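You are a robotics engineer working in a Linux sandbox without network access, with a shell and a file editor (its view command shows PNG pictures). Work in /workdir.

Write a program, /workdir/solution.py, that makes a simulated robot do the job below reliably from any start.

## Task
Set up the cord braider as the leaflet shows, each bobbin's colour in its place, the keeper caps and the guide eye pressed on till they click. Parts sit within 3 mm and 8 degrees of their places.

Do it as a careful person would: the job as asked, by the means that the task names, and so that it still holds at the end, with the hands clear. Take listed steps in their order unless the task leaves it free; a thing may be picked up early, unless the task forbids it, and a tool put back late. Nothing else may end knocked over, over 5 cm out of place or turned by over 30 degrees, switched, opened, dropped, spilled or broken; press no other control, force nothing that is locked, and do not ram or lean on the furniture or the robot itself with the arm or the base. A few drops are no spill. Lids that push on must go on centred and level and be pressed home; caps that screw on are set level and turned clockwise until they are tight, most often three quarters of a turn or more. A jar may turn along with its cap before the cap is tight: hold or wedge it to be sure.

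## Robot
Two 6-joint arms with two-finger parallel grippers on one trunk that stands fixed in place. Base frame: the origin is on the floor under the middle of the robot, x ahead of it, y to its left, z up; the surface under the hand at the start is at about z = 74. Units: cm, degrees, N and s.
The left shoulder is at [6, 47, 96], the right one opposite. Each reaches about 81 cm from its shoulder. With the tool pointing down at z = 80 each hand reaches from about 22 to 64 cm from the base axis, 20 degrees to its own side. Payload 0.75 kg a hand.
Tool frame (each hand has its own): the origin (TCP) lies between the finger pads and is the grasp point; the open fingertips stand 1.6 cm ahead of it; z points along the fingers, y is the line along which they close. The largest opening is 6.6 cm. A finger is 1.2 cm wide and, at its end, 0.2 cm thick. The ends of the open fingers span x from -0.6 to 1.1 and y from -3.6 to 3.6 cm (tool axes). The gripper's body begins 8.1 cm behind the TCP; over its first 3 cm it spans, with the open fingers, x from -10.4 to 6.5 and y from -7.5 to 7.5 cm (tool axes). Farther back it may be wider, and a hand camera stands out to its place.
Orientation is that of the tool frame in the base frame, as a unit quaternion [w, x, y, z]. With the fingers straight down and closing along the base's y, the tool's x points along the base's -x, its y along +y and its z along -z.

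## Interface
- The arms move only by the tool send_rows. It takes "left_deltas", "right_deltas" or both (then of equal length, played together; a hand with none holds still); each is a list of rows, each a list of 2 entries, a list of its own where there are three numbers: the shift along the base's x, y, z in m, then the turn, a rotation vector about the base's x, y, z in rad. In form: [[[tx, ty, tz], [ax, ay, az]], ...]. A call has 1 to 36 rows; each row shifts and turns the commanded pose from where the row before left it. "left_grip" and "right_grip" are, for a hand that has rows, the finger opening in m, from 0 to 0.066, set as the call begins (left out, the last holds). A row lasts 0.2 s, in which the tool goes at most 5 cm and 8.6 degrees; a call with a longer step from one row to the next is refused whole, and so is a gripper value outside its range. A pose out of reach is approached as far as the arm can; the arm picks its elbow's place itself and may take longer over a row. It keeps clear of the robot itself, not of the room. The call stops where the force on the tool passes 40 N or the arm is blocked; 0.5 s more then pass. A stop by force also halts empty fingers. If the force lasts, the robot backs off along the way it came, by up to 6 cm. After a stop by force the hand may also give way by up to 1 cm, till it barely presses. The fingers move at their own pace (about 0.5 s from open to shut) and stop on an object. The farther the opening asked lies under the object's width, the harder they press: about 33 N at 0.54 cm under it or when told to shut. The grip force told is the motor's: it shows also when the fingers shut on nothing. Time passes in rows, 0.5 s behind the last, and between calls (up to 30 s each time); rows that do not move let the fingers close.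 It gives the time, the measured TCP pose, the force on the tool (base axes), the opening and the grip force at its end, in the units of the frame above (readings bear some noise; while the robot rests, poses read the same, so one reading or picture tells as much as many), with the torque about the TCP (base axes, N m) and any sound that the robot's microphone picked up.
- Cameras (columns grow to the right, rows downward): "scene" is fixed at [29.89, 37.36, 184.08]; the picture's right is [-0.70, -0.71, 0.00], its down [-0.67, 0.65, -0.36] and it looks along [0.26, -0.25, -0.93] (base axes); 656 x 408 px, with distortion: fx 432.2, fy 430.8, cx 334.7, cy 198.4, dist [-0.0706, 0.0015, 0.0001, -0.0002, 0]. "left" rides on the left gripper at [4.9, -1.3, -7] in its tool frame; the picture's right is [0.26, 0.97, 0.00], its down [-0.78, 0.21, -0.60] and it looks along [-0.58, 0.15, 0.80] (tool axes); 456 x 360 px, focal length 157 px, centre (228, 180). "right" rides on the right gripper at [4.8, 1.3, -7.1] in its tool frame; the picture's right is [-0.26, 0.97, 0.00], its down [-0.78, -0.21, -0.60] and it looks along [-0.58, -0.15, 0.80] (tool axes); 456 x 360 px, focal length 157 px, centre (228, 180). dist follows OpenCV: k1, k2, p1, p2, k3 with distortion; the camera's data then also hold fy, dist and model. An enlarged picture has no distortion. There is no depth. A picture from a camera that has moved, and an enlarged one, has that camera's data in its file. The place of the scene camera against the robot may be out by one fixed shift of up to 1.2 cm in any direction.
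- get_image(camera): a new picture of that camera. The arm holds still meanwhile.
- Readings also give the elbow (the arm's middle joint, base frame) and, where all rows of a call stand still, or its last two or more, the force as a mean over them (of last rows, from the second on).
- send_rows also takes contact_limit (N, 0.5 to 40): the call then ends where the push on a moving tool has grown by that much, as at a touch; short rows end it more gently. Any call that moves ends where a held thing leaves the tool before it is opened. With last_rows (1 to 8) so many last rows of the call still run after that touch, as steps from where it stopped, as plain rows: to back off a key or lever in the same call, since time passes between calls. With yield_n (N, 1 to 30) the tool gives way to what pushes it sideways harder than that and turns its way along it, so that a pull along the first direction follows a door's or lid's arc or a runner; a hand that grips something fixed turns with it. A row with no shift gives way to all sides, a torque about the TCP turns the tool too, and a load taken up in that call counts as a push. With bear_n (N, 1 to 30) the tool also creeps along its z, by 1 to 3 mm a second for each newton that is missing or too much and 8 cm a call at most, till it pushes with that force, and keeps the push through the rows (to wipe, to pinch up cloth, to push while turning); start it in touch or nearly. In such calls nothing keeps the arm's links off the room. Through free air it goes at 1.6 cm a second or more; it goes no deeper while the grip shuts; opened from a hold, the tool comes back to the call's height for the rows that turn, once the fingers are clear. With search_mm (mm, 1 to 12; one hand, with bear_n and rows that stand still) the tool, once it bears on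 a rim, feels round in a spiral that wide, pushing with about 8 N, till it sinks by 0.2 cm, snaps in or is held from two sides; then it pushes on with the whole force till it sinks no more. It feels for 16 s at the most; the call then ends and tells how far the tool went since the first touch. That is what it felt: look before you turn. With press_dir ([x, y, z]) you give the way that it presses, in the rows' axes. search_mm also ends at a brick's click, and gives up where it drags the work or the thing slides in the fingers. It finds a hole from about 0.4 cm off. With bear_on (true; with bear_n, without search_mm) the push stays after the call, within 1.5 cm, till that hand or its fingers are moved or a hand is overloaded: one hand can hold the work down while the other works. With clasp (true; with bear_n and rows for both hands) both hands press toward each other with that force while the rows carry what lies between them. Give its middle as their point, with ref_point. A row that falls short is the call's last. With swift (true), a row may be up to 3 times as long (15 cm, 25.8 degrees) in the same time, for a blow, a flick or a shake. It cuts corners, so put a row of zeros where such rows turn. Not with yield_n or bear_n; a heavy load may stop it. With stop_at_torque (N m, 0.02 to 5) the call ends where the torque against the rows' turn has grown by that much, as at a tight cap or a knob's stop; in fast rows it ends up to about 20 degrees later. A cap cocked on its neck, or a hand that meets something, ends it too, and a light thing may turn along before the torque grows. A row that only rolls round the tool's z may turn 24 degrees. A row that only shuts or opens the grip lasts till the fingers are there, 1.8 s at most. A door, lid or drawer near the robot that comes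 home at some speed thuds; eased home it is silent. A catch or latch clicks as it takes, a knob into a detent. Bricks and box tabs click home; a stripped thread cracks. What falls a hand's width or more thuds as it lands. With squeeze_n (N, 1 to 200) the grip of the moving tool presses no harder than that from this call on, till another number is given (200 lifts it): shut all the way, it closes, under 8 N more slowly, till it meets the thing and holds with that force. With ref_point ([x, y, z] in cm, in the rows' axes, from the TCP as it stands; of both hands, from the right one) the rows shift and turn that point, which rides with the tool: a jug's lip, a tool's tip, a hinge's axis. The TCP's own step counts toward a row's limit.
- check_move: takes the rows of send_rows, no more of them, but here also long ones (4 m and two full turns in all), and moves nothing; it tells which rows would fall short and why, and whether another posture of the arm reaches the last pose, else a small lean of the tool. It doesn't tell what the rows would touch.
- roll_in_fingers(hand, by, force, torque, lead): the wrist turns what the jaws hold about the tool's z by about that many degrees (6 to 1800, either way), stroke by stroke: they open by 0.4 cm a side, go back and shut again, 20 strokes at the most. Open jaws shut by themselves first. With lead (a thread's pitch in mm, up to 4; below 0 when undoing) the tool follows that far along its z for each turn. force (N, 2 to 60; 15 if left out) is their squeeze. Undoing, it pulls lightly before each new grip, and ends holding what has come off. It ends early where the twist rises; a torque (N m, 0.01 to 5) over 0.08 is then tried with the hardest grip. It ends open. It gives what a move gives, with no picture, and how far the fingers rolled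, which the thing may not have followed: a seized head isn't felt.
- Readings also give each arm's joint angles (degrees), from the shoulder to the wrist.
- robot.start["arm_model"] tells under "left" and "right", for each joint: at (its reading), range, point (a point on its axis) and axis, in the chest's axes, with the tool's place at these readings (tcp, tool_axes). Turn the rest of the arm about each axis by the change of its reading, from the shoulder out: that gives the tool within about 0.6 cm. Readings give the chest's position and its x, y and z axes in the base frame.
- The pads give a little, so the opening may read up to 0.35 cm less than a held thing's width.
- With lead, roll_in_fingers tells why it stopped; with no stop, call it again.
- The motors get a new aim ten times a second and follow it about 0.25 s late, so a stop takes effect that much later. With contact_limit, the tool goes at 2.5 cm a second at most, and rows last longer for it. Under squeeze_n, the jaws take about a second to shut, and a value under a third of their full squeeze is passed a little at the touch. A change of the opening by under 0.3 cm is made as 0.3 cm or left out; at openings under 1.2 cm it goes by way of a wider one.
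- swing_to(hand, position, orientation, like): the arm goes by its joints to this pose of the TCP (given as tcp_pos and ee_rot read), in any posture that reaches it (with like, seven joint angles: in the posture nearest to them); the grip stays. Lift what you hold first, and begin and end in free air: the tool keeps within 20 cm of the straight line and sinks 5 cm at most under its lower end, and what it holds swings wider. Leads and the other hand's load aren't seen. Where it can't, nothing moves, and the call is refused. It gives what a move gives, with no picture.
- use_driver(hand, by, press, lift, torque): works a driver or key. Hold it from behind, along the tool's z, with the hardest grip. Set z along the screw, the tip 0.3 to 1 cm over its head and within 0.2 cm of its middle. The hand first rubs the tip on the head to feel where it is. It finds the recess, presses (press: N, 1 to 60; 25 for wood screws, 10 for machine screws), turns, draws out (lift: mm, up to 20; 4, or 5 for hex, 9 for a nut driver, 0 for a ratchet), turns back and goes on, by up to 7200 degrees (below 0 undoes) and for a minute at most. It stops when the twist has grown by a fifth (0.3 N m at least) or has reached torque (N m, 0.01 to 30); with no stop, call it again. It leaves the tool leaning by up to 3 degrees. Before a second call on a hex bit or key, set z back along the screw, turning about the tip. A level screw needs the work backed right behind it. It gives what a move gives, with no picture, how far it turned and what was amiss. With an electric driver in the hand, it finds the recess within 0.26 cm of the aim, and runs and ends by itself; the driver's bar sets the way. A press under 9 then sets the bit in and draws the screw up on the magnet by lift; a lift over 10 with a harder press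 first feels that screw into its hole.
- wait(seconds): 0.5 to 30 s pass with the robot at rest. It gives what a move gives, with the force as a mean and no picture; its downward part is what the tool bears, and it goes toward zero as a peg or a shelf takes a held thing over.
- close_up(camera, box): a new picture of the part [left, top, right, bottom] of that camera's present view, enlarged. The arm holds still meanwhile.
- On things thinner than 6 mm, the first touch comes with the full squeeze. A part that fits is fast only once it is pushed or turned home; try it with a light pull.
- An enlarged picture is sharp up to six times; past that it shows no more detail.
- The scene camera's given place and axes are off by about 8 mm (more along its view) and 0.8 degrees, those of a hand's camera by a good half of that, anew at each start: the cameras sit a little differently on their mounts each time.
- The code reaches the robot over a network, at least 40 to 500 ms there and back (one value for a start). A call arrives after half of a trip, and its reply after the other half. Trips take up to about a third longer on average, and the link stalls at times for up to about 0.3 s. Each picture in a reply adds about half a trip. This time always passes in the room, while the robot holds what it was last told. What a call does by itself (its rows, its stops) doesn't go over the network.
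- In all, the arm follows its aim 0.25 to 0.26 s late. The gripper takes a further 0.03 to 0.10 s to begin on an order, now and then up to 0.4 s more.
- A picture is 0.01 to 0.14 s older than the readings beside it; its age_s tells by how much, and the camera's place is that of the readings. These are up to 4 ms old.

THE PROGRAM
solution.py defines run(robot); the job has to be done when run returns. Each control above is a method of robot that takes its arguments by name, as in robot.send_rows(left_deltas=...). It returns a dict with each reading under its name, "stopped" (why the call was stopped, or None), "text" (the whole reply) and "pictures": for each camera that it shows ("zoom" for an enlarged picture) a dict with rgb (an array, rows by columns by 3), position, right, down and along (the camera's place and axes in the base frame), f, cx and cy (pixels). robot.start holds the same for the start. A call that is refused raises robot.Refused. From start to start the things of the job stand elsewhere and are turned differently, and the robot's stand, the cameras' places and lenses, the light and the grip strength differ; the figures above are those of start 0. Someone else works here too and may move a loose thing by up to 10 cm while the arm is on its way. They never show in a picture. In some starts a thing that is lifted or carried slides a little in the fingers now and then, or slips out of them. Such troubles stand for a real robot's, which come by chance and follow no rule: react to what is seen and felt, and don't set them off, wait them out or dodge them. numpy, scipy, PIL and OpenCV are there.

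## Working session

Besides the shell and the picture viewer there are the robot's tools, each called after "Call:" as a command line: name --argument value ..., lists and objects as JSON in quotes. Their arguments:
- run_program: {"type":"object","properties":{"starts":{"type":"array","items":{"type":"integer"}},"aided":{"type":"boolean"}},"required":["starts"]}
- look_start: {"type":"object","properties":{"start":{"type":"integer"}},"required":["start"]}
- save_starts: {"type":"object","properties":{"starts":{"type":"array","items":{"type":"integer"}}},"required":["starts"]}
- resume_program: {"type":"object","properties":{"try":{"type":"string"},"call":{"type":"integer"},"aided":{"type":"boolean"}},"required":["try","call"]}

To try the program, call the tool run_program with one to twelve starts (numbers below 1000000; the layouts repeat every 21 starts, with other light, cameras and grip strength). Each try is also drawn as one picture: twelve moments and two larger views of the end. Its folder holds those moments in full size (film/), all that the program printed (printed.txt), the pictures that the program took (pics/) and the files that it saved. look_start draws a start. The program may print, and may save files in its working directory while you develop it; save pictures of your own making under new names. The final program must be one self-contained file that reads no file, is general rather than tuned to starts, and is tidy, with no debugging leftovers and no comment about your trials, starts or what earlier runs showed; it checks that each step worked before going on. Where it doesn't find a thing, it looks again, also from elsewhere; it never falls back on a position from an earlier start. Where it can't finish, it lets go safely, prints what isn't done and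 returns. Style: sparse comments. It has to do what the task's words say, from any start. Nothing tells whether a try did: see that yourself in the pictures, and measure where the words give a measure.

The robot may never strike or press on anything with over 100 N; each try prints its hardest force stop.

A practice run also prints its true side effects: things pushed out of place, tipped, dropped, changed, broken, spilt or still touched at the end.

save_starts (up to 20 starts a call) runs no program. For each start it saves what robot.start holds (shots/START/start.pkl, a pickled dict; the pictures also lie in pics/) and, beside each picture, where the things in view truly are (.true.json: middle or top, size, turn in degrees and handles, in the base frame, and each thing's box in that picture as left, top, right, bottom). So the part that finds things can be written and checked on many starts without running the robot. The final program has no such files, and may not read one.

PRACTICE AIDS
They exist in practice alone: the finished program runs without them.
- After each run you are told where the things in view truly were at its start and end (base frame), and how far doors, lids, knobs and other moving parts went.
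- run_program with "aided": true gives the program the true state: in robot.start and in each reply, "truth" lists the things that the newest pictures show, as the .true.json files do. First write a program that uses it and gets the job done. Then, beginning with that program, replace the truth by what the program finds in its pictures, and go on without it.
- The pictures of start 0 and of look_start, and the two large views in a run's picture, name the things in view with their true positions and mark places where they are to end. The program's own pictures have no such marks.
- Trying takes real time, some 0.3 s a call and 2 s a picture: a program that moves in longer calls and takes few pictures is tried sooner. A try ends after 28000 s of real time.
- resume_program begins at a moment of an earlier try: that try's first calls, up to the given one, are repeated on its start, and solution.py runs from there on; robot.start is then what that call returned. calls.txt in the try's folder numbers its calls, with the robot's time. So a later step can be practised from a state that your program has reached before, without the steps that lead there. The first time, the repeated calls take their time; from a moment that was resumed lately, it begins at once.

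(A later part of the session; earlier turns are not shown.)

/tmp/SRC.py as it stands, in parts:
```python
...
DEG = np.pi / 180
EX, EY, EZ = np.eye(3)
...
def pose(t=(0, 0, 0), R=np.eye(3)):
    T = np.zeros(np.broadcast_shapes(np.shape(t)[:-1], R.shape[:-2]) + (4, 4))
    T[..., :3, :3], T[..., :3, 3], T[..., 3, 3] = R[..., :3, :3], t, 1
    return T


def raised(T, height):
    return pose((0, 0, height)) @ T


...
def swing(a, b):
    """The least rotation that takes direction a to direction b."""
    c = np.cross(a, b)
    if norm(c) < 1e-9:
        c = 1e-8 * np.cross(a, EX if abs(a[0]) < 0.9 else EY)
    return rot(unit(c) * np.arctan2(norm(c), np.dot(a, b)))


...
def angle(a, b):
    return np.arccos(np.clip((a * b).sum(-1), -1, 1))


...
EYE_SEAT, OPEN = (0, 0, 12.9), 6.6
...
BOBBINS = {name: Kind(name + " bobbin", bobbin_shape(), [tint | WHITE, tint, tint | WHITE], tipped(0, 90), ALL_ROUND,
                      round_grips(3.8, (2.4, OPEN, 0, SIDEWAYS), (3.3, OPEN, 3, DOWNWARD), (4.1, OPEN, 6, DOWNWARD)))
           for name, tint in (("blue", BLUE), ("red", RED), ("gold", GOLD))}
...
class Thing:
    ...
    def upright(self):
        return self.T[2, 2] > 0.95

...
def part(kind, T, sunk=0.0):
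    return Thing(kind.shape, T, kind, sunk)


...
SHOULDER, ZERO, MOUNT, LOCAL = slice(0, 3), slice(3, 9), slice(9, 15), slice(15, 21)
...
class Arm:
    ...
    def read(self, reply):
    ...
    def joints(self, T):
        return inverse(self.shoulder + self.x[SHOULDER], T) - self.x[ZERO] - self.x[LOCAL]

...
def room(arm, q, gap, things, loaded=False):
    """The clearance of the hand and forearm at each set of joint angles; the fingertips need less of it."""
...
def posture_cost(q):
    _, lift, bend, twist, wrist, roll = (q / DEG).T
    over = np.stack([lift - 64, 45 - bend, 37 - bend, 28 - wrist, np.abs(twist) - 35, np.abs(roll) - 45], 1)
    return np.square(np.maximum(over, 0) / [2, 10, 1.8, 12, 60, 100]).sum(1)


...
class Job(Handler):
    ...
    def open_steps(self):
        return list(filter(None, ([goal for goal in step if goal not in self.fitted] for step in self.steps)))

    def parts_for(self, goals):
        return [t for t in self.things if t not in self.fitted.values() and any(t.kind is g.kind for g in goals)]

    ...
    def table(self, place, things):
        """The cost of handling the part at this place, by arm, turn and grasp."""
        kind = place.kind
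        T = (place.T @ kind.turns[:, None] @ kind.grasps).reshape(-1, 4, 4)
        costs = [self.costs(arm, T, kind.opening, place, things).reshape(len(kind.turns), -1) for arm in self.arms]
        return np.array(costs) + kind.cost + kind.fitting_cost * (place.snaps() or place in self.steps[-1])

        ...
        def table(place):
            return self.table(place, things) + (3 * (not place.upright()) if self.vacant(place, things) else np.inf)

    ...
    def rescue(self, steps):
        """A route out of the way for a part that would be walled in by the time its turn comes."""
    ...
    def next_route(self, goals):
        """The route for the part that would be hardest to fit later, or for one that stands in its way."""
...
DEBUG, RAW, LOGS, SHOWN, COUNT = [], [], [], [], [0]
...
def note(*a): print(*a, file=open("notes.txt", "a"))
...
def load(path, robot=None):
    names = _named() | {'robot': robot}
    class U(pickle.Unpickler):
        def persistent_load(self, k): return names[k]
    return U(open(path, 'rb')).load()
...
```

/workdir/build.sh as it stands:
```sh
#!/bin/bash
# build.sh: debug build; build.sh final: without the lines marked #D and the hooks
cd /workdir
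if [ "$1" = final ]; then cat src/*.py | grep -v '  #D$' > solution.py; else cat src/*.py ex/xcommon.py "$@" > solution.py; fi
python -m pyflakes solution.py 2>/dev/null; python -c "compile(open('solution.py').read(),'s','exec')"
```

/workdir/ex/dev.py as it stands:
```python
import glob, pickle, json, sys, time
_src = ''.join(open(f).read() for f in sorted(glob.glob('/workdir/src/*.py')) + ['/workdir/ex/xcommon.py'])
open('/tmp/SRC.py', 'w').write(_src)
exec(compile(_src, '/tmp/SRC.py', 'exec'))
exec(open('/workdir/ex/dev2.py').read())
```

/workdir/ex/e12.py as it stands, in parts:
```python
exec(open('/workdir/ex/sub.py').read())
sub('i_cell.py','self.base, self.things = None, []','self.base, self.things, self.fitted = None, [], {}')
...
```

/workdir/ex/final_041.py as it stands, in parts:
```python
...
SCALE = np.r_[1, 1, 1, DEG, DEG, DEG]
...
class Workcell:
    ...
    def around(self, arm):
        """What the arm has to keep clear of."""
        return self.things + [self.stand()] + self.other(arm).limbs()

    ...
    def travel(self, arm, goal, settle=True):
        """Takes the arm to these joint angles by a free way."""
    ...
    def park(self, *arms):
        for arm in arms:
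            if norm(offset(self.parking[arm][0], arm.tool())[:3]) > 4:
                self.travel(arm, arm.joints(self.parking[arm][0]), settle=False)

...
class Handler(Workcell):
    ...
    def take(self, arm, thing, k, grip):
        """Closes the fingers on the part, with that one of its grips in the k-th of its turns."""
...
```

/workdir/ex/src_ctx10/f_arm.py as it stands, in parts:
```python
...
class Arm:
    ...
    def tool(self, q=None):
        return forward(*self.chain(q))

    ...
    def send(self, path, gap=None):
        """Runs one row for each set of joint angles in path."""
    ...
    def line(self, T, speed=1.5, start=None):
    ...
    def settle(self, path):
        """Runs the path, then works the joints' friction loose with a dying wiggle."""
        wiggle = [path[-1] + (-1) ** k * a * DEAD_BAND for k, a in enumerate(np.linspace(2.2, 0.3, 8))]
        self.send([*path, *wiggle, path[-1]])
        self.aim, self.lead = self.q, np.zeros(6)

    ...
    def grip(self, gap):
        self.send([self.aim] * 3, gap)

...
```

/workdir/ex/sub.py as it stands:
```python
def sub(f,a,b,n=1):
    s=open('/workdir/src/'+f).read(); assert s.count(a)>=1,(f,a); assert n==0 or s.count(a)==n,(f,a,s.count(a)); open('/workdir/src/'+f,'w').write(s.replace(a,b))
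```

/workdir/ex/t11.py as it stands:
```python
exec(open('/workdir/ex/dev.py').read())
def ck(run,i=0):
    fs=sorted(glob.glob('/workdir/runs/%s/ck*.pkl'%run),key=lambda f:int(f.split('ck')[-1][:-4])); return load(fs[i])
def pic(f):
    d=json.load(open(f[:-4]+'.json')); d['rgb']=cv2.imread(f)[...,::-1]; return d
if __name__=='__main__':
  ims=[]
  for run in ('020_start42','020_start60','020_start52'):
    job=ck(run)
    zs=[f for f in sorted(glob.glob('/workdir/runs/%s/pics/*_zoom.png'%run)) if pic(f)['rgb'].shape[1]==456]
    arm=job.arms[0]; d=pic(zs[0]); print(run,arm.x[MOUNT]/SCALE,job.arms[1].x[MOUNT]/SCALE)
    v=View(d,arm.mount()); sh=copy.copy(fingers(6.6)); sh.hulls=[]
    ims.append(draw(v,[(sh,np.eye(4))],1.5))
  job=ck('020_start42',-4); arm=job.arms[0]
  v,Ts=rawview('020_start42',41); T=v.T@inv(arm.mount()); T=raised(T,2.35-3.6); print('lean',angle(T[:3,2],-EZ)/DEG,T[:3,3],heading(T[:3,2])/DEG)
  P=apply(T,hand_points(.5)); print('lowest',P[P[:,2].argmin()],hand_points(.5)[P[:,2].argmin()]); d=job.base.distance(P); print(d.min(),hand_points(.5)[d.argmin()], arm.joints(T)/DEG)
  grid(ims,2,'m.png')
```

```bash
cd /workdir; grep -n TROUBLE runs/043_start280/notes.txt; n=$(grep -n TROUBLE runs/043_start280/notes.txt | head -1 | cut -d: -f1); sed -n "$((n-32)),$((n+3))p" runs/043_start280/notes.txt | cut -c1-200; echo ......; n=$(grep -n TROUBLE runs/043_start280/notes.txt | tail -1 | cut -d: -f1); sed -n "$((n-28)),$((n+30))p" runs/043_start280/notes.txt | cut -c1-200
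```

```text
207:TROUBLE something holds the left hand back t 738.7
281:TROUBLE something holds the left hand back t 986.9
    go [ 0.27  0.03  0.63 -0.35 -0.5   0.17]
    go [-0.22  0.09 -0.51 -0.1   0.86 -0.23]
    go [-0.05  0.05 -0.08  0.31  0.28 -0.13]
 sight #43 0.93 365 own 0.78 [ 0.01  0.    0.01  0.37  0.12 -0.05]
    go [-0.41 -0.15 -0.98  0.11  0.93 -0.35]
    go [0.18 0.24 0.09 0.5  0.13 0.31]
    go [ 0.14  0.16 -0.42  0.11 -0.11  0.12]
    go [-0.18  0.34 -1.16  0.88  0.67  0.21]
    go [-0.03  0.   -0.35  0.17  0.16 -0.18]
    go [-0.11  0.13 -0.74  0.65  0.27 -0.23]
    go [-0.23  0.24 -1.05  0.46  0.95  0.48]
    go [-0.12  0.12 -0.56  0.49  0.47  0.05]
    go [-0.29  0.22 -1.29  0.75  0.74 -0.11]
    go [-0.18  0.08 -0.66  0.45  0.53 -0.1 ]
    go [ 0.06 -0.01  0.03  0.18  0.01 -0.02]
 sight #44 0.94 366 own 0.80 [-0.02 -0.01 -0.05  0.02  0.04 -0.19]
    go [-0.28  0.47 -1.94  1.42  1.22  0.09]
    go [-0.22  0.29 -1.94  0.81  0.83 -0.04]
    go [-0.17  0.24 -1.82  0.7   0.69  0.01]
    go [-0.45  0.49 -2.29  1.45  1.79  0.27]
    go [-0.28  0.06 -1.58  0.31  1.03 -0.18]
    go [-0.48  0.28 -2.39  0.85  1.58 -0.04]
    go [-0.35  0.34 -2.34  0.94  1.14  0.17]
    go [-0.25  0.28 -1.65  0.92  1.07  0.35]
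    go [-0.33  0.14 -1.95  0.64  1.06 -0.14]
    go [-0.41  0.25 -2.3   0.73  1.33  0.15]
    go [-0.37  0.32 -1.98  1.02  1.35  0.26]
    go [-0.14  0.11 -1.13  0.52  0.77  0.14]
    go [-0.24  0.08 -1.82  0.73  0.48 -0.67]
    go [-0.18  0.28 -1.74  0.85  0.71  0.11]
    go [-0.24  0.25 -1.72  0.68  1.12  0.23]
    go [-0.28  0.19 -1.84  0.98  0.86 -0.33]
TROUBLE something holds the left hand back t 738.7
CK 268
cost 12.5
right red bobbin [ 65.57 -30.8   74.  ] -> [52.54  8.12 80.2 ] lean 43 t 747.4
......
   relaxed [ 0.09 -0.02  0.01] rot 0.4 aim [-0.32  0.41 -0.73] F [ 3.51 -4.19  3.83] gap 3.69
 base 0.94 637 [ 0.01 -0.01  0.   -0.07 -0.04 -0.07]
 sight #56 0.86 329 own 0.78 [ 0.09 -0.    0.05  0.29  0.15 -0.11]
CK 325
cost 33.4
left red bobbin [65.28  3.21 73.98] -> [43.65 16.84 80.2 ] lean 48 t 911.4
 sight #57 0.93 288 own 0.79 [-0.33  0.21  0.04  1.37  3.59 -0.14]
    go [ 0.17 -0.25  0.37 -0.45 -0.63 -0.25]
 sight #58 0.92 364 own 0.74 [ 0.09  0.02 -0.07  0.02 -0.34 -0.06]
    go [-0.27  0.13 -1.23  0.44  0.76 -0.25]
    go [-0.02  0.1  -0.28  0.21  0.36  0.23]
 sight #59 0.92 363 own 0.74 [ 0.02 -0.   -0.03 -0.06  0.   -0.21]
    go [-0.23  0.17 -1.05  0.86  1.17  0.47]
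    go [-0.41  0.35 -2.53  1.13  1.13 -0.28]
    go [-0.24  0.29 -1.66  0.87  1.11  0.09]
    go [-0.44  0.49 -2.99  1.09  1.41  0.32]
    go [-0.44  0.3  -2.2   0.93  1.52 -0.09]
    go [-0.35  0.21 -1.79  0.78  1.26 -0.15]
    go [-0.18  0.19 -1.78  0.65  0.5  -0.19]
    go [-0.34  0.25 -1.93  0.46  1.4   0.38]
    go [-0.13  0.23 -1.25  0.94  0.72  0.03]
    go [-0.35  0.22 -2.23  0.77  1.02 -0.15]
    go [-0.48  0.26 -2.25  0.89  1.51 -0.07]
    go [-0.21  0.15 -1.33  0.83  0.84 -0.16]
    go [-0.23  0.28 -1.99  0.79  0.76  0.26]
    go [-0.27  0.31 -1.93  0.87  1.04  0.34]
    go [-0.35  0.11 -1.9   0.55  1.08 -0.18]
    go [-0.36  0.31 -2.01  1.19  1.15 -0.06]
TROUBLE something holds the left hand back t 986.9
CK 356
cost 39.5
left red bobbin [65.28  3.21 73.98] -> [43.65 16.84 80.2 ] lean 48 t 998.7
 sight #60 0.82 363 own 0.82 [-0.03  0.06 -0.11  0.09  2.09 -0.93]
    go [ 0.02 -0.11  0.25 -0.18 -0.52  0.08]
 sight #61 0.80 364 own 0.78 [0.02 0.01 0.03 0.23 0.12 0.55]
    go [-0.31  0.39 -0.98  0.66  0.92  0.21]
    go [ 0.28 -0.22  1.12 -0.67 -0.5  -0.05]
    go [ 0.17 -0.11  0.41 -0.5  -0.1   0.15]
    go [ 0.11 -0.14  0.29 -0.34 -0.05 -0.11]
    go [ 0.1   0.14 -0.2   0.3  -0.35  0.06]
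 sight #62 0.75 363 own 0.77 [-0.02  0.03  0.04  0.14  0.02  0.4 ]
    go [ 0.12 -0.26  0.25 -0.34 -0.07 -0.24]
    go [-0.1   0.01 -0.56  0.12  0.54  0.05]
    go [-0.1   0.22 -0.92  0.4   0.49  0.48]
    go [-0.16  0.02 -0.74  0.17  0.49 -0.15]
    go [-0.08  0.18 -0.89  0.57  0.2   0.11]
    go [-0.1   0.1  -0.52  0.36  0.58  0.09]
    go [-0.2   0.15 -0.92  0.48  0.61 -0.07]
    go [ 0.12 -0.1  -0.03 -0.41 -0.05  0.21]
 at grasp [-0.12  0.1   0.03  0.41  0.05 -0.21]
 gap 3.72 3.8
 held #63 0.92 365 [ 0.26 -0.01 -0.16 -0.24  1.24  0.21] gap 3.72
 base 0.93 323 [ 0.15  0.01  0.06 -0.05 -0.1   0.03]
 held #64 0.91 365 [-0.    0.    0.01 -0.01 -0.04  0.01] gap 3.72
   creep [-0.01 -0.17  7.75] rot 0.2 aim [-0.25  0.07 -0.69] F [-0.54  0.42  1.02] gap 3.72
   creep [-0.05 -0.12  7.21] rot 0.2 aim [-0.03  0.32 -0.69] F [-0.83  0.05  1.06] gap 3.72
   creep [ 0.01 -0.08  6.89] rot 0.2 aim [-0.01  0.37 -0.78] F [ 0.09 -0.2   1.83] gap 3.72
   enter [0.02 0.02 5.28] rot 0.2 aim [-0.04  0.32 -0.71] F [ 0.8  -0.49  1.89] gap 3.72
   home [ 0.12  0.01 -0.03] rot 0.9 aim [-0.22  0.37 -1.19] F [-3.49  2.74  7.94] gap 3.72
```

```bash
cd /workdir; grep -n '^CK\|^cost\|^left\|^right\|unblock\|rake' runs/043_start280/notes.txt | sed -n 1,60p | cut -c1-140; cat > /tmp/a1.py <<'E'
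exec(open('/workdir/ex/t11.py').read())
import glob
for n in (325,356):
    job=load('/workdir/runs/043_start280/ck%d.pkl'%n)
    steps=job.open_steps()
    cost,thing,moves=job.rescue(steps) or job.next_route(steps[0])
    arm,k,g,place=moves[0]
    T=thing.T@thing.kind.turns[k]@thing.kind.grasps[g]
    print(n,cost,arm.name,T[:3,3],'q',arm.joints(T)/DEG,'above',arm.joints(raised(T,2.5))/DEG,'cmd-aim',(arm.command-arm.aim)/DEG, 'zero',arm.x[ZERO]/DEG)
    print(' room',room(arm,arm.joints(T)[None],OPEN,[t for t in job.things if t is not thing]), posture_cost(arm.joints(T)[None]))
    r=job.link.start['arm_model']['left']; print(r['range'])
E
python /tmp/a1.py
```

```text
10:CK 33
11:cost 10.4
12:left guide eye [61.35  9.41 74.03] -> [ 26.01 -10.49  74.  ] lean 25 t 101.4
33:CK 60
34:cost 5.6
35:left carrier [62.24 24.42 73.99] -> [52.54  8.12 77.  ] lean 12 t 178.2
58:CK 89
59:cost 5.1
60:left carrier [49.32 27.5  73.99] -> [43.74  8.04 77.  ] lean 0 t 262.5
82:CK 117
83:cost 5.1
84:left carrier [28.56 21.73 73.99] -> [43.65 16.84 77.  ] lean 0 t 342.8
107:CK 146
108:cost 5.1
109:left carrier [32.02 38.71 73.96] -> [52.45 16.92 77.  ] lean 0 t 423.1
129:CK 172
130:cost 10.8
131:right blue bobbin [ 48.14 -34.99  73.97] -> [26.   -1.48 74.  ] lean 2 t 490.9
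151:left blue bobbin [26.07 -1.4  74.12] -> [52.45 16.92 80.2 ] lean 0 t 574.8
171:CK 227
172:cost 27.5
173:left red bobbin [65.28  3.21 73.98] -> [43.65 16.84 80.2 ] lean 48 t 633.9
208:CK 268
209:cost 12.5
210:right red bobbin [ 65.57 -30.8   74.  ] -> [52.54  8.12 80.2 ] lean 43 t 747.4
232:CK 296
233:cost 5.3
234:left gold bobbin [31.66  5.48 74.01] -> [43.74  8.04 80.2 ] lean 2 t 829.5
256:CK 325
257:cost 33.4
258:left red bobbin [65.28  3.21 73.98] -> [43.65 16.84 80.2 ] lean 48 t 911.4
282:CK 356
283:cost 39.5
284:left red bobbin [65.28  3.21 73.98] -> [43.65 16.84 80.2 ] lean 48 t 998.7
315:CK 394
316:cost 12.0
317:right keeper cap [ 45.31 -22.12  73.99] -> [33.5   3.02 74.  ] lean 0 t 1087.6
337:left keeper cap [33.49  3.11 74.05] -> [43.65 16.84 85.4 ] lean 0 t 1159.5
362:CK 453
363:cost 13.3
364:right keeper cap [ 36.25 -19.75  74.  ] -> [33.5   3.02 74.  ] lean 0 t 1224.3
384:left keeper cap [33.54  3.12 74.04] -> [52.54  8.12 85.4 ] lean 12 t 1291.0
412:CK 515
413:cost 10.8
414:right keeper cap [60.85 -8.65 74.  ] -> [43.74  8.04 85.4 ] lean 28 t 1359.5
441:CK 549
442:cost 6.1
443:left keeper cap [32.24 -4.7  74.  ] -> [52.45 16.92 85.4 ] lean 1 t 1433.6
475:CK 589
476:cost 5.4
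477:left guide arch [57.06 42.51 74.49] -> [48.09 12.48 78.7 ] lean 3 t 1516.4
503:CK 622
504:cost 8.7
505:left guide eye [ 25.99 -10.51  74.07] -> [48.09 12.48 91.6 ] lean 10 t 1580.4
555:CK 679
556:cost 11.1
557:right crank [ 54.18 -19.61  75.85] -> [48.26 -3.92 77.95] lean 32 t 1689.2
581:CK 711Traceback (most recent call last):
  File "/tmp/a1.py", line 1, in <module>
    exec(open('/workdir/ex/t11.py').read())
    ~~~~^^^^^^^^^^^^^^^^^^^^^^^^^^^^^^^^^^^
  File "<string>", line 11, in <module>
IndexError: list index out of range
```

```bash
cd /workdir; sed -n 165,250p src/f_arm.py
```

```text
                                     orientation=quaternion.tolist(), like=self.posture))
            self.aim, self.lead = self.q, np.zeros(6)

    def send(self, path, gap=None):
        """Runs one row for each set of joint angles in path."""
        for first in range(0, len(path), 36):
            aims = np.array([self.aim, *path[first:first + 36]])
            aims[1:, 1] = np.minimum(aims[1:, 1], SHOULDER_STOP - self.command[1] + self.aim[1])
            commands = aims + self.command - self.aim
            poses = forward(self.shoulder, commands)
            steps = [offset(b, a) for a, b in zip(poses, poses[1:])]
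            call = {self.name + "_deltas": [[(d[:3] / 100).tolist(), d[3:].round(9).tolist()] for d in steps]}
            if gap is not None:
                call[self.name + "_grip"] = gap / 100
            reply = self.link.call("send_rows", **call)
            self.read(reply)
            self.command, self.aim = commands[-1], aims[-1]
            if reply["stopped"] or "out of reach" in reply["text"]:
                self.command, self.aim, self.lead = self.q, self.q, np.zeros(6)
                if self.held and "left the tool" in str(reply["stopped"]):
                    raise Lost("the %s slipped out of the fingers" % self.held.kind.name)
                raise Trouble(reply["stopped"] or "the %s hand fell short" % self.name)

    def ramp(self, goal, speed=4.0, start=None):
        start = self.aim if start is None else start
        a, b = (forward(self.shoulder, q) for q in (start, goal))
        n = max(norm(offset(b, a)[:3]) / speed, np.abs(goal - start).max() / (1.6 * speed * DEG), 1)
        for n in range(int(np.ceil(n)), 400):
            path = [start + (goal - start) * k / n for k in range(n + 1)]
            poses = forward(self.shoulder, np.array(path))
            steps = np.array([offset(b, a) for a, b in zip(poses, poses[1:])])
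            if norm(steps[:, :3]).max() < 1.15 * speed and norm(steps[:, 3:]).max() < 8 * DEG:
                break
        return path[1:]

    def line(self, T, speed=1.5, start=None):
        start = self.tool(self.aim if start is None else start)
        d = offset(T, start)
        n = int(np.ceil(max(norm(d[:3]) / speed, norm(d[3:]) / (3 * DEG), 1)))
        path = [self.joints(nudged(start, d * k / n)) for k in range(1, n + 1)]
        if not np.isfinite(path).all() or np.abs(np.diff([self.aim, *path], axis=0)).max() > 25 * DEG:
            raise Trouble("no straight way for the %s hand" % self.name)
        return path

    def settle(self, path):
        """Runs the path, then works the joints' friction loose with a dying wiggle."""
        wiggle = [path[-1] + (-1) ** k * a * DEAD_BAND for k, a in enumerate(np.linspace(2.2, 0.3, 8))]
        self.send([*path, *wiggle, path[-1]])
        self.aim, self.lead = self.q, np.zeros(6)

    def go(self, T, within, wiggle=True):
        """Goes straight to T and corrects till the readings are about within that distance of it."""
        if wiggle:
            self.settle(self.line(T))
        for allowed in within + 0.001 * np.arange(16) ** 2:
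            miss = offset(T, self.tool())
            note("    go", miss / SCALE)  #D
            if norm(miss[:3]) < allowed and norm(miss[3:]) < 0.8 * DEG + 0.1 * allowed:
                return
            if miss[2] < -0.3 and self.force[2] > 11:
                break
            self.creep(T)
        raise Trouble("something holds the %s hand back" % self.name)

    def creep(self, T, learn=0.7):
        """Eases toward T, leading each joint by as much as it has been lagging."""
        miss, band = np.nan_to_num(self.joints(T) - self.q), np.abs(DEAD_BAND)
        way = np.clip(miss / (0.12 * DEG), -1, 1)
        lag = self.lead + learn * (self.aim - self.q - self.lead)
        self.lead = lag + way * np.maximum(0.7 * band - lag * np.sign(way), 0)
        self.follow(T)

    def follow(self, T, speed=0.5):
        path = self.line(T, speed, self.aim - self.lead)
        self.send([q + self.lead for q in path + path[-1:] * 2])

    def grip(self, gap):
        self.send([self.aim] * 3, gap)

    def lens(self, q=None):
        """The hand's camera at these joint angles, with the fingers and what they hold before it."""
        lens, back = copy.copy(self.first_view), inv(self.mount())
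        lens.T = self.tool(q) @ self.mount()
        lens.blockers = [(fingers(round(self.gap, 1)), back)]
        if self.held:
            lens.blockers.append((self.held.shape, back @ self.hold))
```

```bash
cd /workdir; sed -i "1s#.*#__name__='x'; exec(open('/workdir/ex/t11.py').read())#" /tmp/a1.py; python /tmp/a1.py
```

```text
325 33.44793736105456 left [64.56  3.57 79.09] q [-40.06  68.23  39.28  19.95  23.41 -23.93] above [-40.06  65.43  40.01  18.79  25.39 -22.64] cmd-aim [ 0.04 -1.58 -0.34 -0.03  0.01  0.15] zero [ 1.27  0.15 -0.21 -2.59  2.97  2.  ]
 room [0.66] [4.95]
[[-175.0, 175.0], [-104.0, 70.0], [0.0, 0.0], [2.0, 178.0], [-175.0, 175.0], [-105.0, 126.0], [-175.0, 175.0]]
356 39.50196601748164 left [64.56  3.57 79.09] q [-40.08  68.26  39.21  20.01  23.47 -24.07] above [-40.08  65.46  39.95  18.86  25.45 -22.77] cmd-aim [ 0.38 -0.68 -0.29 -0.1  -0.06  0.22] zero [ 1.27  0.15 -0.21 -2.59  2.97  2.  ]
 room [0.66] [5.01]
[[-175.0, 175.0], [-104.0, 70.0], [0.0, 0.0], [2.0, 178.0], [-175.0, 175.0], [-105.0, 126.0], [-175.0, 175.0]]
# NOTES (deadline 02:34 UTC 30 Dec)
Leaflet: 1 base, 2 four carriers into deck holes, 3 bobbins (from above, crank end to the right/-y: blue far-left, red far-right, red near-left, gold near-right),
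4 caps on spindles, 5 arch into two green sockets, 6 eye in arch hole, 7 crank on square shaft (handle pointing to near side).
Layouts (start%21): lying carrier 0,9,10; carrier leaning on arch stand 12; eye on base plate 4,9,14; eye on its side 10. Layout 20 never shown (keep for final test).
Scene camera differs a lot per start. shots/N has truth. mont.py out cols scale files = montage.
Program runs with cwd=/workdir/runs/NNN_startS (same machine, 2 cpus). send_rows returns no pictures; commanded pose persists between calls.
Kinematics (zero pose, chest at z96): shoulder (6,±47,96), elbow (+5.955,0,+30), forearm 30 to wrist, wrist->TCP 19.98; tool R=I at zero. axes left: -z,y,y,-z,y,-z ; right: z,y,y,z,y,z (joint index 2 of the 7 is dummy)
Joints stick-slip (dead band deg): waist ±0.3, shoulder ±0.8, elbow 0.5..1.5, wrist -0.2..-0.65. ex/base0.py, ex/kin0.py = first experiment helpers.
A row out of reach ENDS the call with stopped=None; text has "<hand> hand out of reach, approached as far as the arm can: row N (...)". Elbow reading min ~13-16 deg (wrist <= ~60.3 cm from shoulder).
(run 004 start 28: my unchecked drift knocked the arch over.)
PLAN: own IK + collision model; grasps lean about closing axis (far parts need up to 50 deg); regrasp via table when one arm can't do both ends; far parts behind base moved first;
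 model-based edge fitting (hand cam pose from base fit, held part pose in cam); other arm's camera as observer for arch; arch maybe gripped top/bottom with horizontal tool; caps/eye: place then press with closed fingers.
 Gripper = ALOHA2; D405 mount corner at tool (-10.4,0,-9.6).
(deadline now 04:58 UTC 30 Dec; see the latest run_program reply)
Code lives in src/*.py (concatenated in name order -> solution.py); ex/dev.py = offline helpers (exec it; draw, grid, tune). 
Base model (origin deck top centre, x far, y left): rings at ±4.4 (r 2.97/3.32), holes (±4.4,±4.4), deck ±8.2 x ±11 x1.8 thick, sockets y=±9 (2.2 sq, top 3.13), shaft y=-16.4 (1.0 sq, top 1.55)
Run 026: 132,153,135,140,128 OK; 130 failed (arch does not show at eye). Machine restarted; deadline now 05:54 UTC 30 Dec
ctx8: carrying grips (deep eye grip caused failed presses), pop, arch drawn upright, doubtful detections
Run 027: 130,148,162,165,151,156,161,149 all OK
Run 028: 168,173-176,178-180,184,185 OK; 171,181 'did not end by itself' at ~15 s
ctx8: mosaic lean (OOM with 12 at once killed 171,181); final build = ex/final_029.py, batch 029 = first final test
Run 029 (final build): 188,192,202,189,198,208,204,207 OK; 209 (base does not show), 190 (crank slipped, not found) failed; 189 carrier not found x2
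TODO ctx8: (1) base guess: green blob -> zoom -> ring candidates, swap parking on failure (start 209); (2) tumbled/leaning poses as fallback for dropped parts (029_start190 call 661: crank tilted 45deg on holder edge); (3) why carrier not found in 189. shots 900-919 = extra cameras
ctx9: base_patch + leanings/strays + holder peg applied. ex/mode.py (dev_run) is a debug-only hook: REMOVE for normal debug runs. Run 032 = practice-drop test
ctx9: seeds border/stand mask, stand-out finds first, search small patches first (12 looks). 032 crashed (hook bug); 033 = practice-drop test
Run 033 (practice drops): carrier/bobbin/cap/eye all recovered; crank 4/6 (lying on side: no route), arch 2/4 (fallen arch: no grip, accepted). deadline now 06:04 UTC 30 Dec
final build ex/final_034.py -> batch 034 (210-219)
Run 034 (final_034): 210-219 all 10 OK (setbacks recovered: 212 cap moved + arch not home, 213 hand fell short, 216 bobbin moved, 217 cap moved)
ctx10: applied eye seed removal, hidden sights, ray visibility cost, arch unshifted fit + legs check, rake tracks, unblock (ex/sim2.py = planning sim from ck)
Run 039 (debug): 241-247,254,255,261 all 10 OK
Run 040 (debug, same build): 248-253,256-260 all 11 OK
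ex/sim3.py SEEDS = planning sim on recombined layouts (out: /tmp/r1.txt, /tmp/r2.txt)
```

```bash
cd /workdir
cat > /tmp/e.py <<'E'
exec(open('/workdir/ex/sub.py').read())
sub('f_arm.py','note("    go", miss / SCALE)  #D','note("    go", miss / SCALE, "lift want %.2f q %.2f cmd %.2f" % (self.joints(T)[1] / DEG, self.q[1] / DEG, self.command[1] / DEG), "elb cmd-q %.2f" % ((self.command - self.q)[2] / DEG), "F", self.force)  #D')
E
python /tmp/e.py
cat > ex/mode.py <<'E'
def dev_run(robot):
    COUNT[0] = 325
    job = load('/workdir/runs/043_start280/ck325.pkl', robot)
    steps = job.open_steps()
    cost, thing, moves = job.rescue(steps) or job.next_route(steps[0])
    arm, k, g, place = moves[0]
    try:
        job.take(arm, thing, k, g); note("TAKEN"); arm.grip(arm.opening); arm.held = None
    except Trouble as t: note("TROUBLE", t)
    def show(tag, r=None): note(tag, "q", arm.q / DEG, "cmd", arm.command / DEG, "F", arm.force, "z %.2f" % arm.tool()[2, 3])
    show("now")
    arm.settle(arm.line(raised(arm.tool(), 8))); show("up")
    # same shoulder angles in free air: open the elbow so that the hand stays high
    q = arm.aim.copy(); q[2] -= 14 * DEG; q[0] += 0
    job.park(arm)
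    q = np.radians([-5, 58, 28, 0, 20, 0]); q[0] = -75 * DEG
    T = arm.tool(q); note("free pose", T[:3, 3])
    job.travel(arm, q); show("free")
    globals()['SHOULDER_STOP'] = 75 * DEG
    for a in np.arange(59, 72.1, 1.0):
        q = arm.aim.copy(); q[1] += a * DEG - arm.command[1]
        if room(arm, q[None] + [0, 2 * DEG, 0, 0, 0, 0], OPEN, job.around(arm))[0] < 1.5: note("no room"); break
        try:
            arm.send([q] * 4); show("cmd %.0f" % a)
            arm.send([q] * 4); show("   again")
        except Trouble as t: note("TROUBLE", t); break
    job.park(arm)
E
./build.sh
```

```text
(no output)
```

Call:
resume_program --try "043_start280" --call 325

```text
start 280: the program ran to its end; ended at 1054 s after 54 calls; force stops 0; side effects: none; picture: runs/044_start280/film.png
truly, at the start (base frame, cm): bobbin carrier middle [29.5, 21.4, 78.7], turned 146.0 degrees; red cord bobbin middle [65.7, 2.7, 76.6], turned 10.0 degrees; bobbin carrier middle [33.1, 38.3, 78.7], turned 170.0 degrees; gold cord bobbin middle [32.3, 5.3, 76.6], turned 80.0 degrees; bobbin carrier middle [50.3, 27.0, 78.7], turned 151.0 degrees; red cord bobbin middle [65.8, -31.4, 76.6], turned 126.0 degrees; bobbin carrier middle [63.2, 23.8, 78.7], turned -141.0 degrees; blue cord bobbin middle [48.4, -35.2, 76.6], turned 7.0 degrees; guide arch middle [58.2, 41.8, 81.4], turned -91.0 degrees; hand crank middle [54.8, -22.5, 78.5], turned -87.0 degrees; keeper cap middle [61.5, -9.3, 74.7], turned 106.0 degrees; keeper cap middle [45.8, -22.5, 74.7], turned 1.0 degrees; keeper cap middle [36.7, -20.1, 74.7], turned 71.0 degrees; keeper cap middle [32.9, -5.0, 74.7], turned 17.0 degrees; ceramic guide eye middle [62.1, 8.8, 74.9], turned -9.0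 degrees; crank holder middle [54.7, -21.4, 75.8], turned -87.0 degrees
truly, at the end (base frame, cm): bobbin carrier middle [44.5, 16.4, 81.8], turned 78.0 degrees; red cord bobbin middle [65.7, 2.7, 76.6], turned 10.0 degrees; bobbin carrier middle [53.3, 16.4, 81.8], turned 90.0 degrees; gold cord bobbin middle [44.6, 7.6, 82.8], turned 80.0 degrees; bobbin carrier middle [44.5, 7.6, 81.8], turned -160.0 degrees; red cord bobbin middle [53.4, 7.5, 82.8], turned 115.0 degrees; bobbin carrier middle [53.3, 7.6, 81.8], turned -130.0 degrees; blue cord bobbin middle [53.2, 16.4, 82.8], turned -4.0 degrees; guide arch middle [58.2, 41.8, 81.4], turned -91.0 degrees; hand crank middle [54.8, -22.5, 78.5], turned -87.0 degrees; keeper cap middle [61.5, -9.3, 74.7], turned 106.0 degrees; keeper cap middle [45.8, -22.5, 74.7], turned 1.0 degrees; keeper cap middle [36.7, -20.1, 74.7], turned 71.0 degrees; keeper cap middle [32.9, -5.0, 74.7], turned 17.0 degrees; ceramic guide eye middle [26.4, -11.1, 74.9], turned -110.0 degrees; carrier holder middle [45.2, 39.0, 75.1], turned -90.0 degrees
```

```bash
cd /workdir; cut -c1-190 runs/044_start280/notes.txt
```

```text
 sight #0 0.91 287 own 0.78 [-0.2   0.06 -0.04  0.53  2.84 -0.84]
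    go [ 0.12 -0.36  0.96 -0.72 -0.49 -0.23] lift want 67.29 q 67.62 cmd 66.02 elb cmd-q -1.11 F [-1.8  0.3 -0.6]
    go [-0.28  0.17 -0.67  0.61  0.5   0.06] lift want 67.29 q 67.45 cmd 65.10 elb cmd-q -0.20 F [ 7.76 -6.4  -2.46]
    go [ 0.01  0.04  0.07  0.09  0.   -0.01] lift want 67.30 q 67.38 cmd 64.99 elb cmd-q -0.57 F [ 8.54 -7.21 -2.89]
 sight #1 0.93 364 own 0.74 [-0.03  0.18  0.02  0.88  0.4   0.  ]
    go [-0.4   0.21 -1.41  0.55  1.11  0.07] lift want 69.58 q 69.12 cmd 67.98 elb cmd-q 0.12 F [0.6 0.4 1.4]
    go [ 0.07 -0.09  0.27  0.15 -0.19 -0.22] lift want 69.58 q 69.43 cmd 69.03 elb cmd-q -0.31 F [-0.41  0.69  2.71]
 sight #2 0.92 366 own 0.81 [ 0.02 -0.02 -0.02 -0.02 -0.05 -0.09]
    go [-0.08  0.14 -1.14  0.74  0.49 -0.23] lift want 70.58 q 69.26 cmd 69.43 elb cmd-q -0.70 F [-14.8  14.    5.2]
    go [-0.28  0.38 -1.91  0.89  1.27  0.46] lift want 70.58 q 69.17 cmd 69.70 elb cmd-q -0.91 F [-12.08  10.62   5.38]
    go [-0.24  0.27 -1.69  0.67  1.07  0.24] lift want 70.58 q 69.22 cmd 69.70 elb cmd-q -0.42 F [-7.88  7.27  4.96]
    go [-0.22  0.24 -1.9   0.69  0.72  0.08] lift want 70.58 q 69.10 cmd 69.70 elb cmd-q -0.51 F [-16.94  14.25   5.75]
    go [-0.33  0.31 -2.02  0.93  1.17  0.18] lift want 70.58 q 69.11 cmd 69.70 elb cmd-q -0.09 F [-15.24  13.     6.09]
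    go [-0.43  0.15 -1.63  0.88  1.5  -0.31] lift want 70.58 q 69.30 cmd 69.70 elb cmd-q -0.42 F [-3.73  3.7   4.82]
    go [-0.46  0.41 -2.69  1.13  1.38  0.2 ] lift want 70.58 q 69.01 cmd 69.70 elb cmd-q 0.16 F [-18.65  16.01   6.4 ]
    go [-0.39  0.31 -1.93  0.86  1.48  0.4 ] lift want 70.58 q 69.24 cmd 69.70 elb cmd-q 0.02 F [-4.59  4.3   4.98]
    go [-0.19  0.19 -1.47  0.55  0.78  0.26] lift want 70.58 q 69.31 cmd 69.70 elb cmd-q -0.21 F [-3.61  3.25  4.27]
    go [-0.43  0.28 -2.24  1.21  1.17 -0.28] lift want 70.58 q 69.11 cmd 69.70 elb cmd-q -0.44 F [-16.17  14.42   6.05]
    go [-0.33  0.25 -1.67  0.43  1.6   0.69] lift want 70.58 q 69.23 cmd 69.70 elb cmd-q -0.59 F [-4.96  4.59  4.55]
    go [-0.32  0.35 -2.15  0.98  1.04  0.3 ] lift want 70.58 q 69.10 cmd 69.70 elb cmd-q -0.53 F [-16.11  14.23   5.64]
    go [-0.33  0.42 -2.05  1.29  1.2   0.15] lift want 70.58 q 69.22 cmd 69.70 elb cmd-q 0.06 F [-8.85  8.06  5.98]
    go [-0.22  0.25 -1.46  0.98  0.94  0.07] lift want 70.58 q 69.27 cmd 69.70 elb cmd-q -0.50 F [-8.85  7.74  4.68]
    go [-0.32  0.2  -1.77  0.73  1.14  0.03] lift want 70.58 q 69.20 cmd 69.70 elb cmd-q -1.05 F [-12.17  10.82   4.98]
    go [-0.49  0.37 -2.51  1.52  1.27 -0.52] lift want 70.58 q 69.11 cmd 69.70 elb cmd-q 0.01 F [-13.29  12.08   5.99]
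TROUBLE something holds the left hand back
now q [-39.53  69.21  32.68  13.51  30.18 -17.29] cmd [-39.65  69.7   32.43  13.45  29.65 -16.66] F [-10.51   9.33   5.55] z 80.93
up q [-39.41  65.99  28.29  11.19  39.89 -14.11] cmd [-39.56  63.88  27.61  11.29  39.58 -14.32] F [ 3.5 -2.5 -1.2] z 86.01
free pose [ 27.17 -27.05 102.44]
free q [-74.95  57.27  28.01   0.09  20.4   -0.31] cmd [-75.15  55.89  27.33   0.1   19.69  -0.21] F [-0.2  2.9 -0.6] z 103.28
cmd 59 q [-74.99  60.28  27.5    0.61  20.19  -0.59] cmd [-75.15  59.    27.33   0.1   19.69  -0.21] F [-1.27  5.45 -0.01] z 99.71
   again q [-75.01  60.29  27.5    0.69  20.19  -0.61] cmd [-75.15  59.    27.33   0.1   19.69  -0.21] F [-0.58  4.25 -0.13] z 99.70
cmd 60 q [-75.01  60.7   27.79  -0.11  19.59  -0.11] cmd [-75.15  60.    27.33   0.1   19.69  -0.21] F [ 0.   -0.96  2.12] z 99.09
   again q [-75.02  60.74  27.82  -0.11  19.59  -0.11] cmd [-75.15  60.    27.33   0.1   19.69  -0.21] F [-0.02 -1.27  1.96] z 99.02
cmd 61 q [-75.02  61.61  28.2    0.29  19.6   -0.7 ] cmd [-75.15  61.    27.33   0.1   19.69  -0.21] F [ 0.3  -1.08  1.75] z 97.50
   again q [-75.02  61.63  28.22  -0.41  19.61   0.19] cmd [-75.15  61.    27.33   0.1   19.69  -0.21] F [ 0.04 -0.51  1.52] z 97.46
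cmd 62 q [-75.05  62.29  29.29   0.37  19.19  -0.32] cmd [-75.15  62.    27.33   0.1   19.69  -0.21] F [-0.98  4.52  0.98] z 95.79
   again q [-75.06  62.29  29.29   0.37  19.19  -0.32] cmd [-75.15  62.    27.33   0.1   19.69  -0.21] F [-2.29 10.64  0.35] z 95.79
cmd 63 q [-75.06  64.06  27.68   0.98  20.38  -0.72] cmd [-75.15  63.    27.33   0.1   19.69  -0.21] F [-2.76 11.51  0.3 ] z 94.37
   again q [-75.07  64.09  27.6    0.98  20.4   -0.72] cmd [-75.15  63.    27.33   0.1   19.69  -0.21] F [-1.92  9.2   0.46] z 94.38
cmd 64 q [-75.04  64.68  27.69  -0.93  20.29   0.67] cmd [-75.15  64.    27.33   0.1   19.69  -0.21] F [-1.02  1.79  1.38] z 93.56
   again q [-75.06  64.68  27.73  -0.91  20.33   0.68] cmd [-75.15  64.    27.33   0.1   19.69  -0.21] F [-0.7   0.76  1.89] z 93.51
cmd 65 q [-75.04  65.48  27.93  -0.71  19.92   0.68] cmd [-75.15  65.    27.33   0.1   19.69  -0.21] F [ 0.13 -0.93  2.01] z 92.39
   again q [-75.06  65.48  28.01  -0.71  19.9    0.68] cmd [-75.15  65.    27.33   0.1   19.69  -0.21] F [ 0.65 -0.92  2.06] z 92.32
cmd 66 q [-75.05  66.04  29.12  -1.1   19.3    0.7 ] cmd [-75.15  66.    27.33   0.1   19.69  -0.21] F [-0.52  0.04  1.87] z 90.84
   again q [-75.04  66.07  29.32  -0.8   19.21   0.68] cmd [-75.15  66.    27.33   0.1   19.69  -0.21] F [ 0.92 -2.72  1.71] z 90.66
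cmd 67 q [-75.04  67.08  29.27  -0.62  19.27   0.68] cmd [-75.15  67.    27.33   0.1   19.69  -0.21] F [-0.89  4.16  1.86] z 89.31
   again q [-75.04  67.1   29.27  -0.62  19.26   0.68] cmd [-75.15  67.    27.33   0.1   19.69  -0.21] F [-0.78  4.46  1.4 ] z 89.28
cmd 68 q [-75.04  68.22  29.11  -0.78  19.68   0.72] cmd [-75.15  68.    27.33   0.1   19.69  -0.21] F [-1.59  6.05  1.  ] z 87.78
   again q [-75.04  68.26  29.1   -0.78  19.6    0.72] cmd [-75.15  68.    27.33   0.1   19.69  -0.21] F [-1.29  3.82  1.42] z 87.76
no room
```

```bash
cd /workdir; rm ex/mode.py; cat > /tmp/a2.py <<'E'
__name__='x'; exec(open('/workdir/ex/t11.py').read())
import collections
tilts=collections.defaultdict(list)
for run in sorted(glob.glob('/workdir/runs/039*')+glob.glob('/workdir/runs/040*')+glob.glob('/workdir/runs/043*')):
    job=ck(run.split('/')[-1])
    for t in job.things:
        if t.kind and t.upright(): tilts[t.kind.name].append(angle(t.T[:3,2],EZ)/DEG)
for k,v in tilts.items(): print(k,len(v),np.percentile(v,[50,90,100]))
job=ck('043_start280')
for n in (33,146,172,227,325):
    job=load('/workdir/runs/043_start280/ck%d.pkl'%n)
    t=[t for t in job.things if t.kind is BOBBINS['red'] and t.T[0,3]>60 and abs(t.T[1,3])<10][0]
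    up=part(t.kind,pose(t.T[:3,3],swing(t.T[:3,2],EZ)@t.T[:3,:3]))
    rest=[x for x in job.things if x is not t]
    steps=job.open_steps()
    then=[x for x in rest if x not in job.parts_for(job.steps[0])]+job.steps[0]+job.steps[1]
    for name,p in (('as seen',t),('upright',up)):
        tb=job.table(p,rest); i=np.unravel_index(tb.argmin(),tb.shape); T=p.T@p.kind.turns[i[1]]@p.kind.grasps[i[2]]
        print(n,name,'tilt %.1f'%(angle(p.T[:3,2],EZ)/DEG),'now',tb.min(axis=(1,2)),'later',job.table(p,then).min(axis=(1,2)),'lean %.0f'%(angle(T[:3,2],-EZ)/DEG),T[:3,3],job.arms[i[0]].joints(T)/DEG)
E
python /tmp/a2.py
```

```text
guide arch 22 [0.8  1.02 2.76]
arch holder 22 [0.8  1.02 2.76]
crank 22 [0.27 0.75 0.89]
crank holder 22 [0.27 0.75 0.89]
carrier holder 22 [0.29 1.79 3.3 ]
blue bobbin 22 [0.75 2.69 3.8 ]
gold bobbin 22 [0.54 3.26 4.01]
red bobbin 44 [0.6  3.32 3.71]
keeper cap 88 [0.64 1.31 2.43]
carrier 84 [0.29 0.65 1.3 ]
guide eye 21 [1.57 1.83 2.5 ]
33 as seen tilt 3.7 now [10.38   inf] later [13.76   inf] lean 48 [64.55  3.66 79.89] [-37.67  66.03  42.27   0.15  21.1    2.58]
33 upright tilt 0.0 now [11.55   inf] later [15.05   inf] lean 48 [64.86  3.56 79.9 ] [-37.3   66.89  40.72  -2.42  21.42   4.36]
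146 as seen tilt 3.7 now [12.94   inf] later [14.56   inf] lean 47 [64.61  3.72 79.89] [-35.17  67.71  38.53 -17.92  25.66  27.63]
146 upright tilt 0.0 now [13.01   inf] later [15.89   inf] lean 52 [64.89  3.67 79.85] [-34.39  66.81  42.94 -30.77  19.63  39.13]
172 as seen tilt 3.7 now [13.16   inf] later [14.77   inf] lean 47 [64.61  3.72 79.89] [-35.25  67.81  38.3  -17.79  25.93  27.45]
172 upright tilt 0.0 now [13.13   inf] later [16.11   inf] lean 52 [64.89  3.67 79.85] [-34.47  66.91  42.73 -30.6   19.9   38.91]
227 as seen tilt 3.7 now [13.29   inf] later [14.88   inf] lean 47 [64.61  3.72 79.89] [-35.3   67.87  38.21 -17.73  26.    27.34]
227 upright tilt 0.0 now [13.19   inf] later [16.22   inf] lean 52 [64.89  3.67 79.85] [-34.52  66.95  42.66 -30.48  19.95  38.74]
325 as seen tilt 3.7 now [20.74   inf] later [20.74   inf] lean 48 [64.56  3.57 79.09] [-40.06  68.23  39.28  19.95  23.41 -23.93]
325 upright tilt 0.0 now [22.09   inf] later [22.09   inf] lean 48 [64.81  3.48 79.9 ] [-39.87  68.    38.31  18.54  24.09 -22.75]
```

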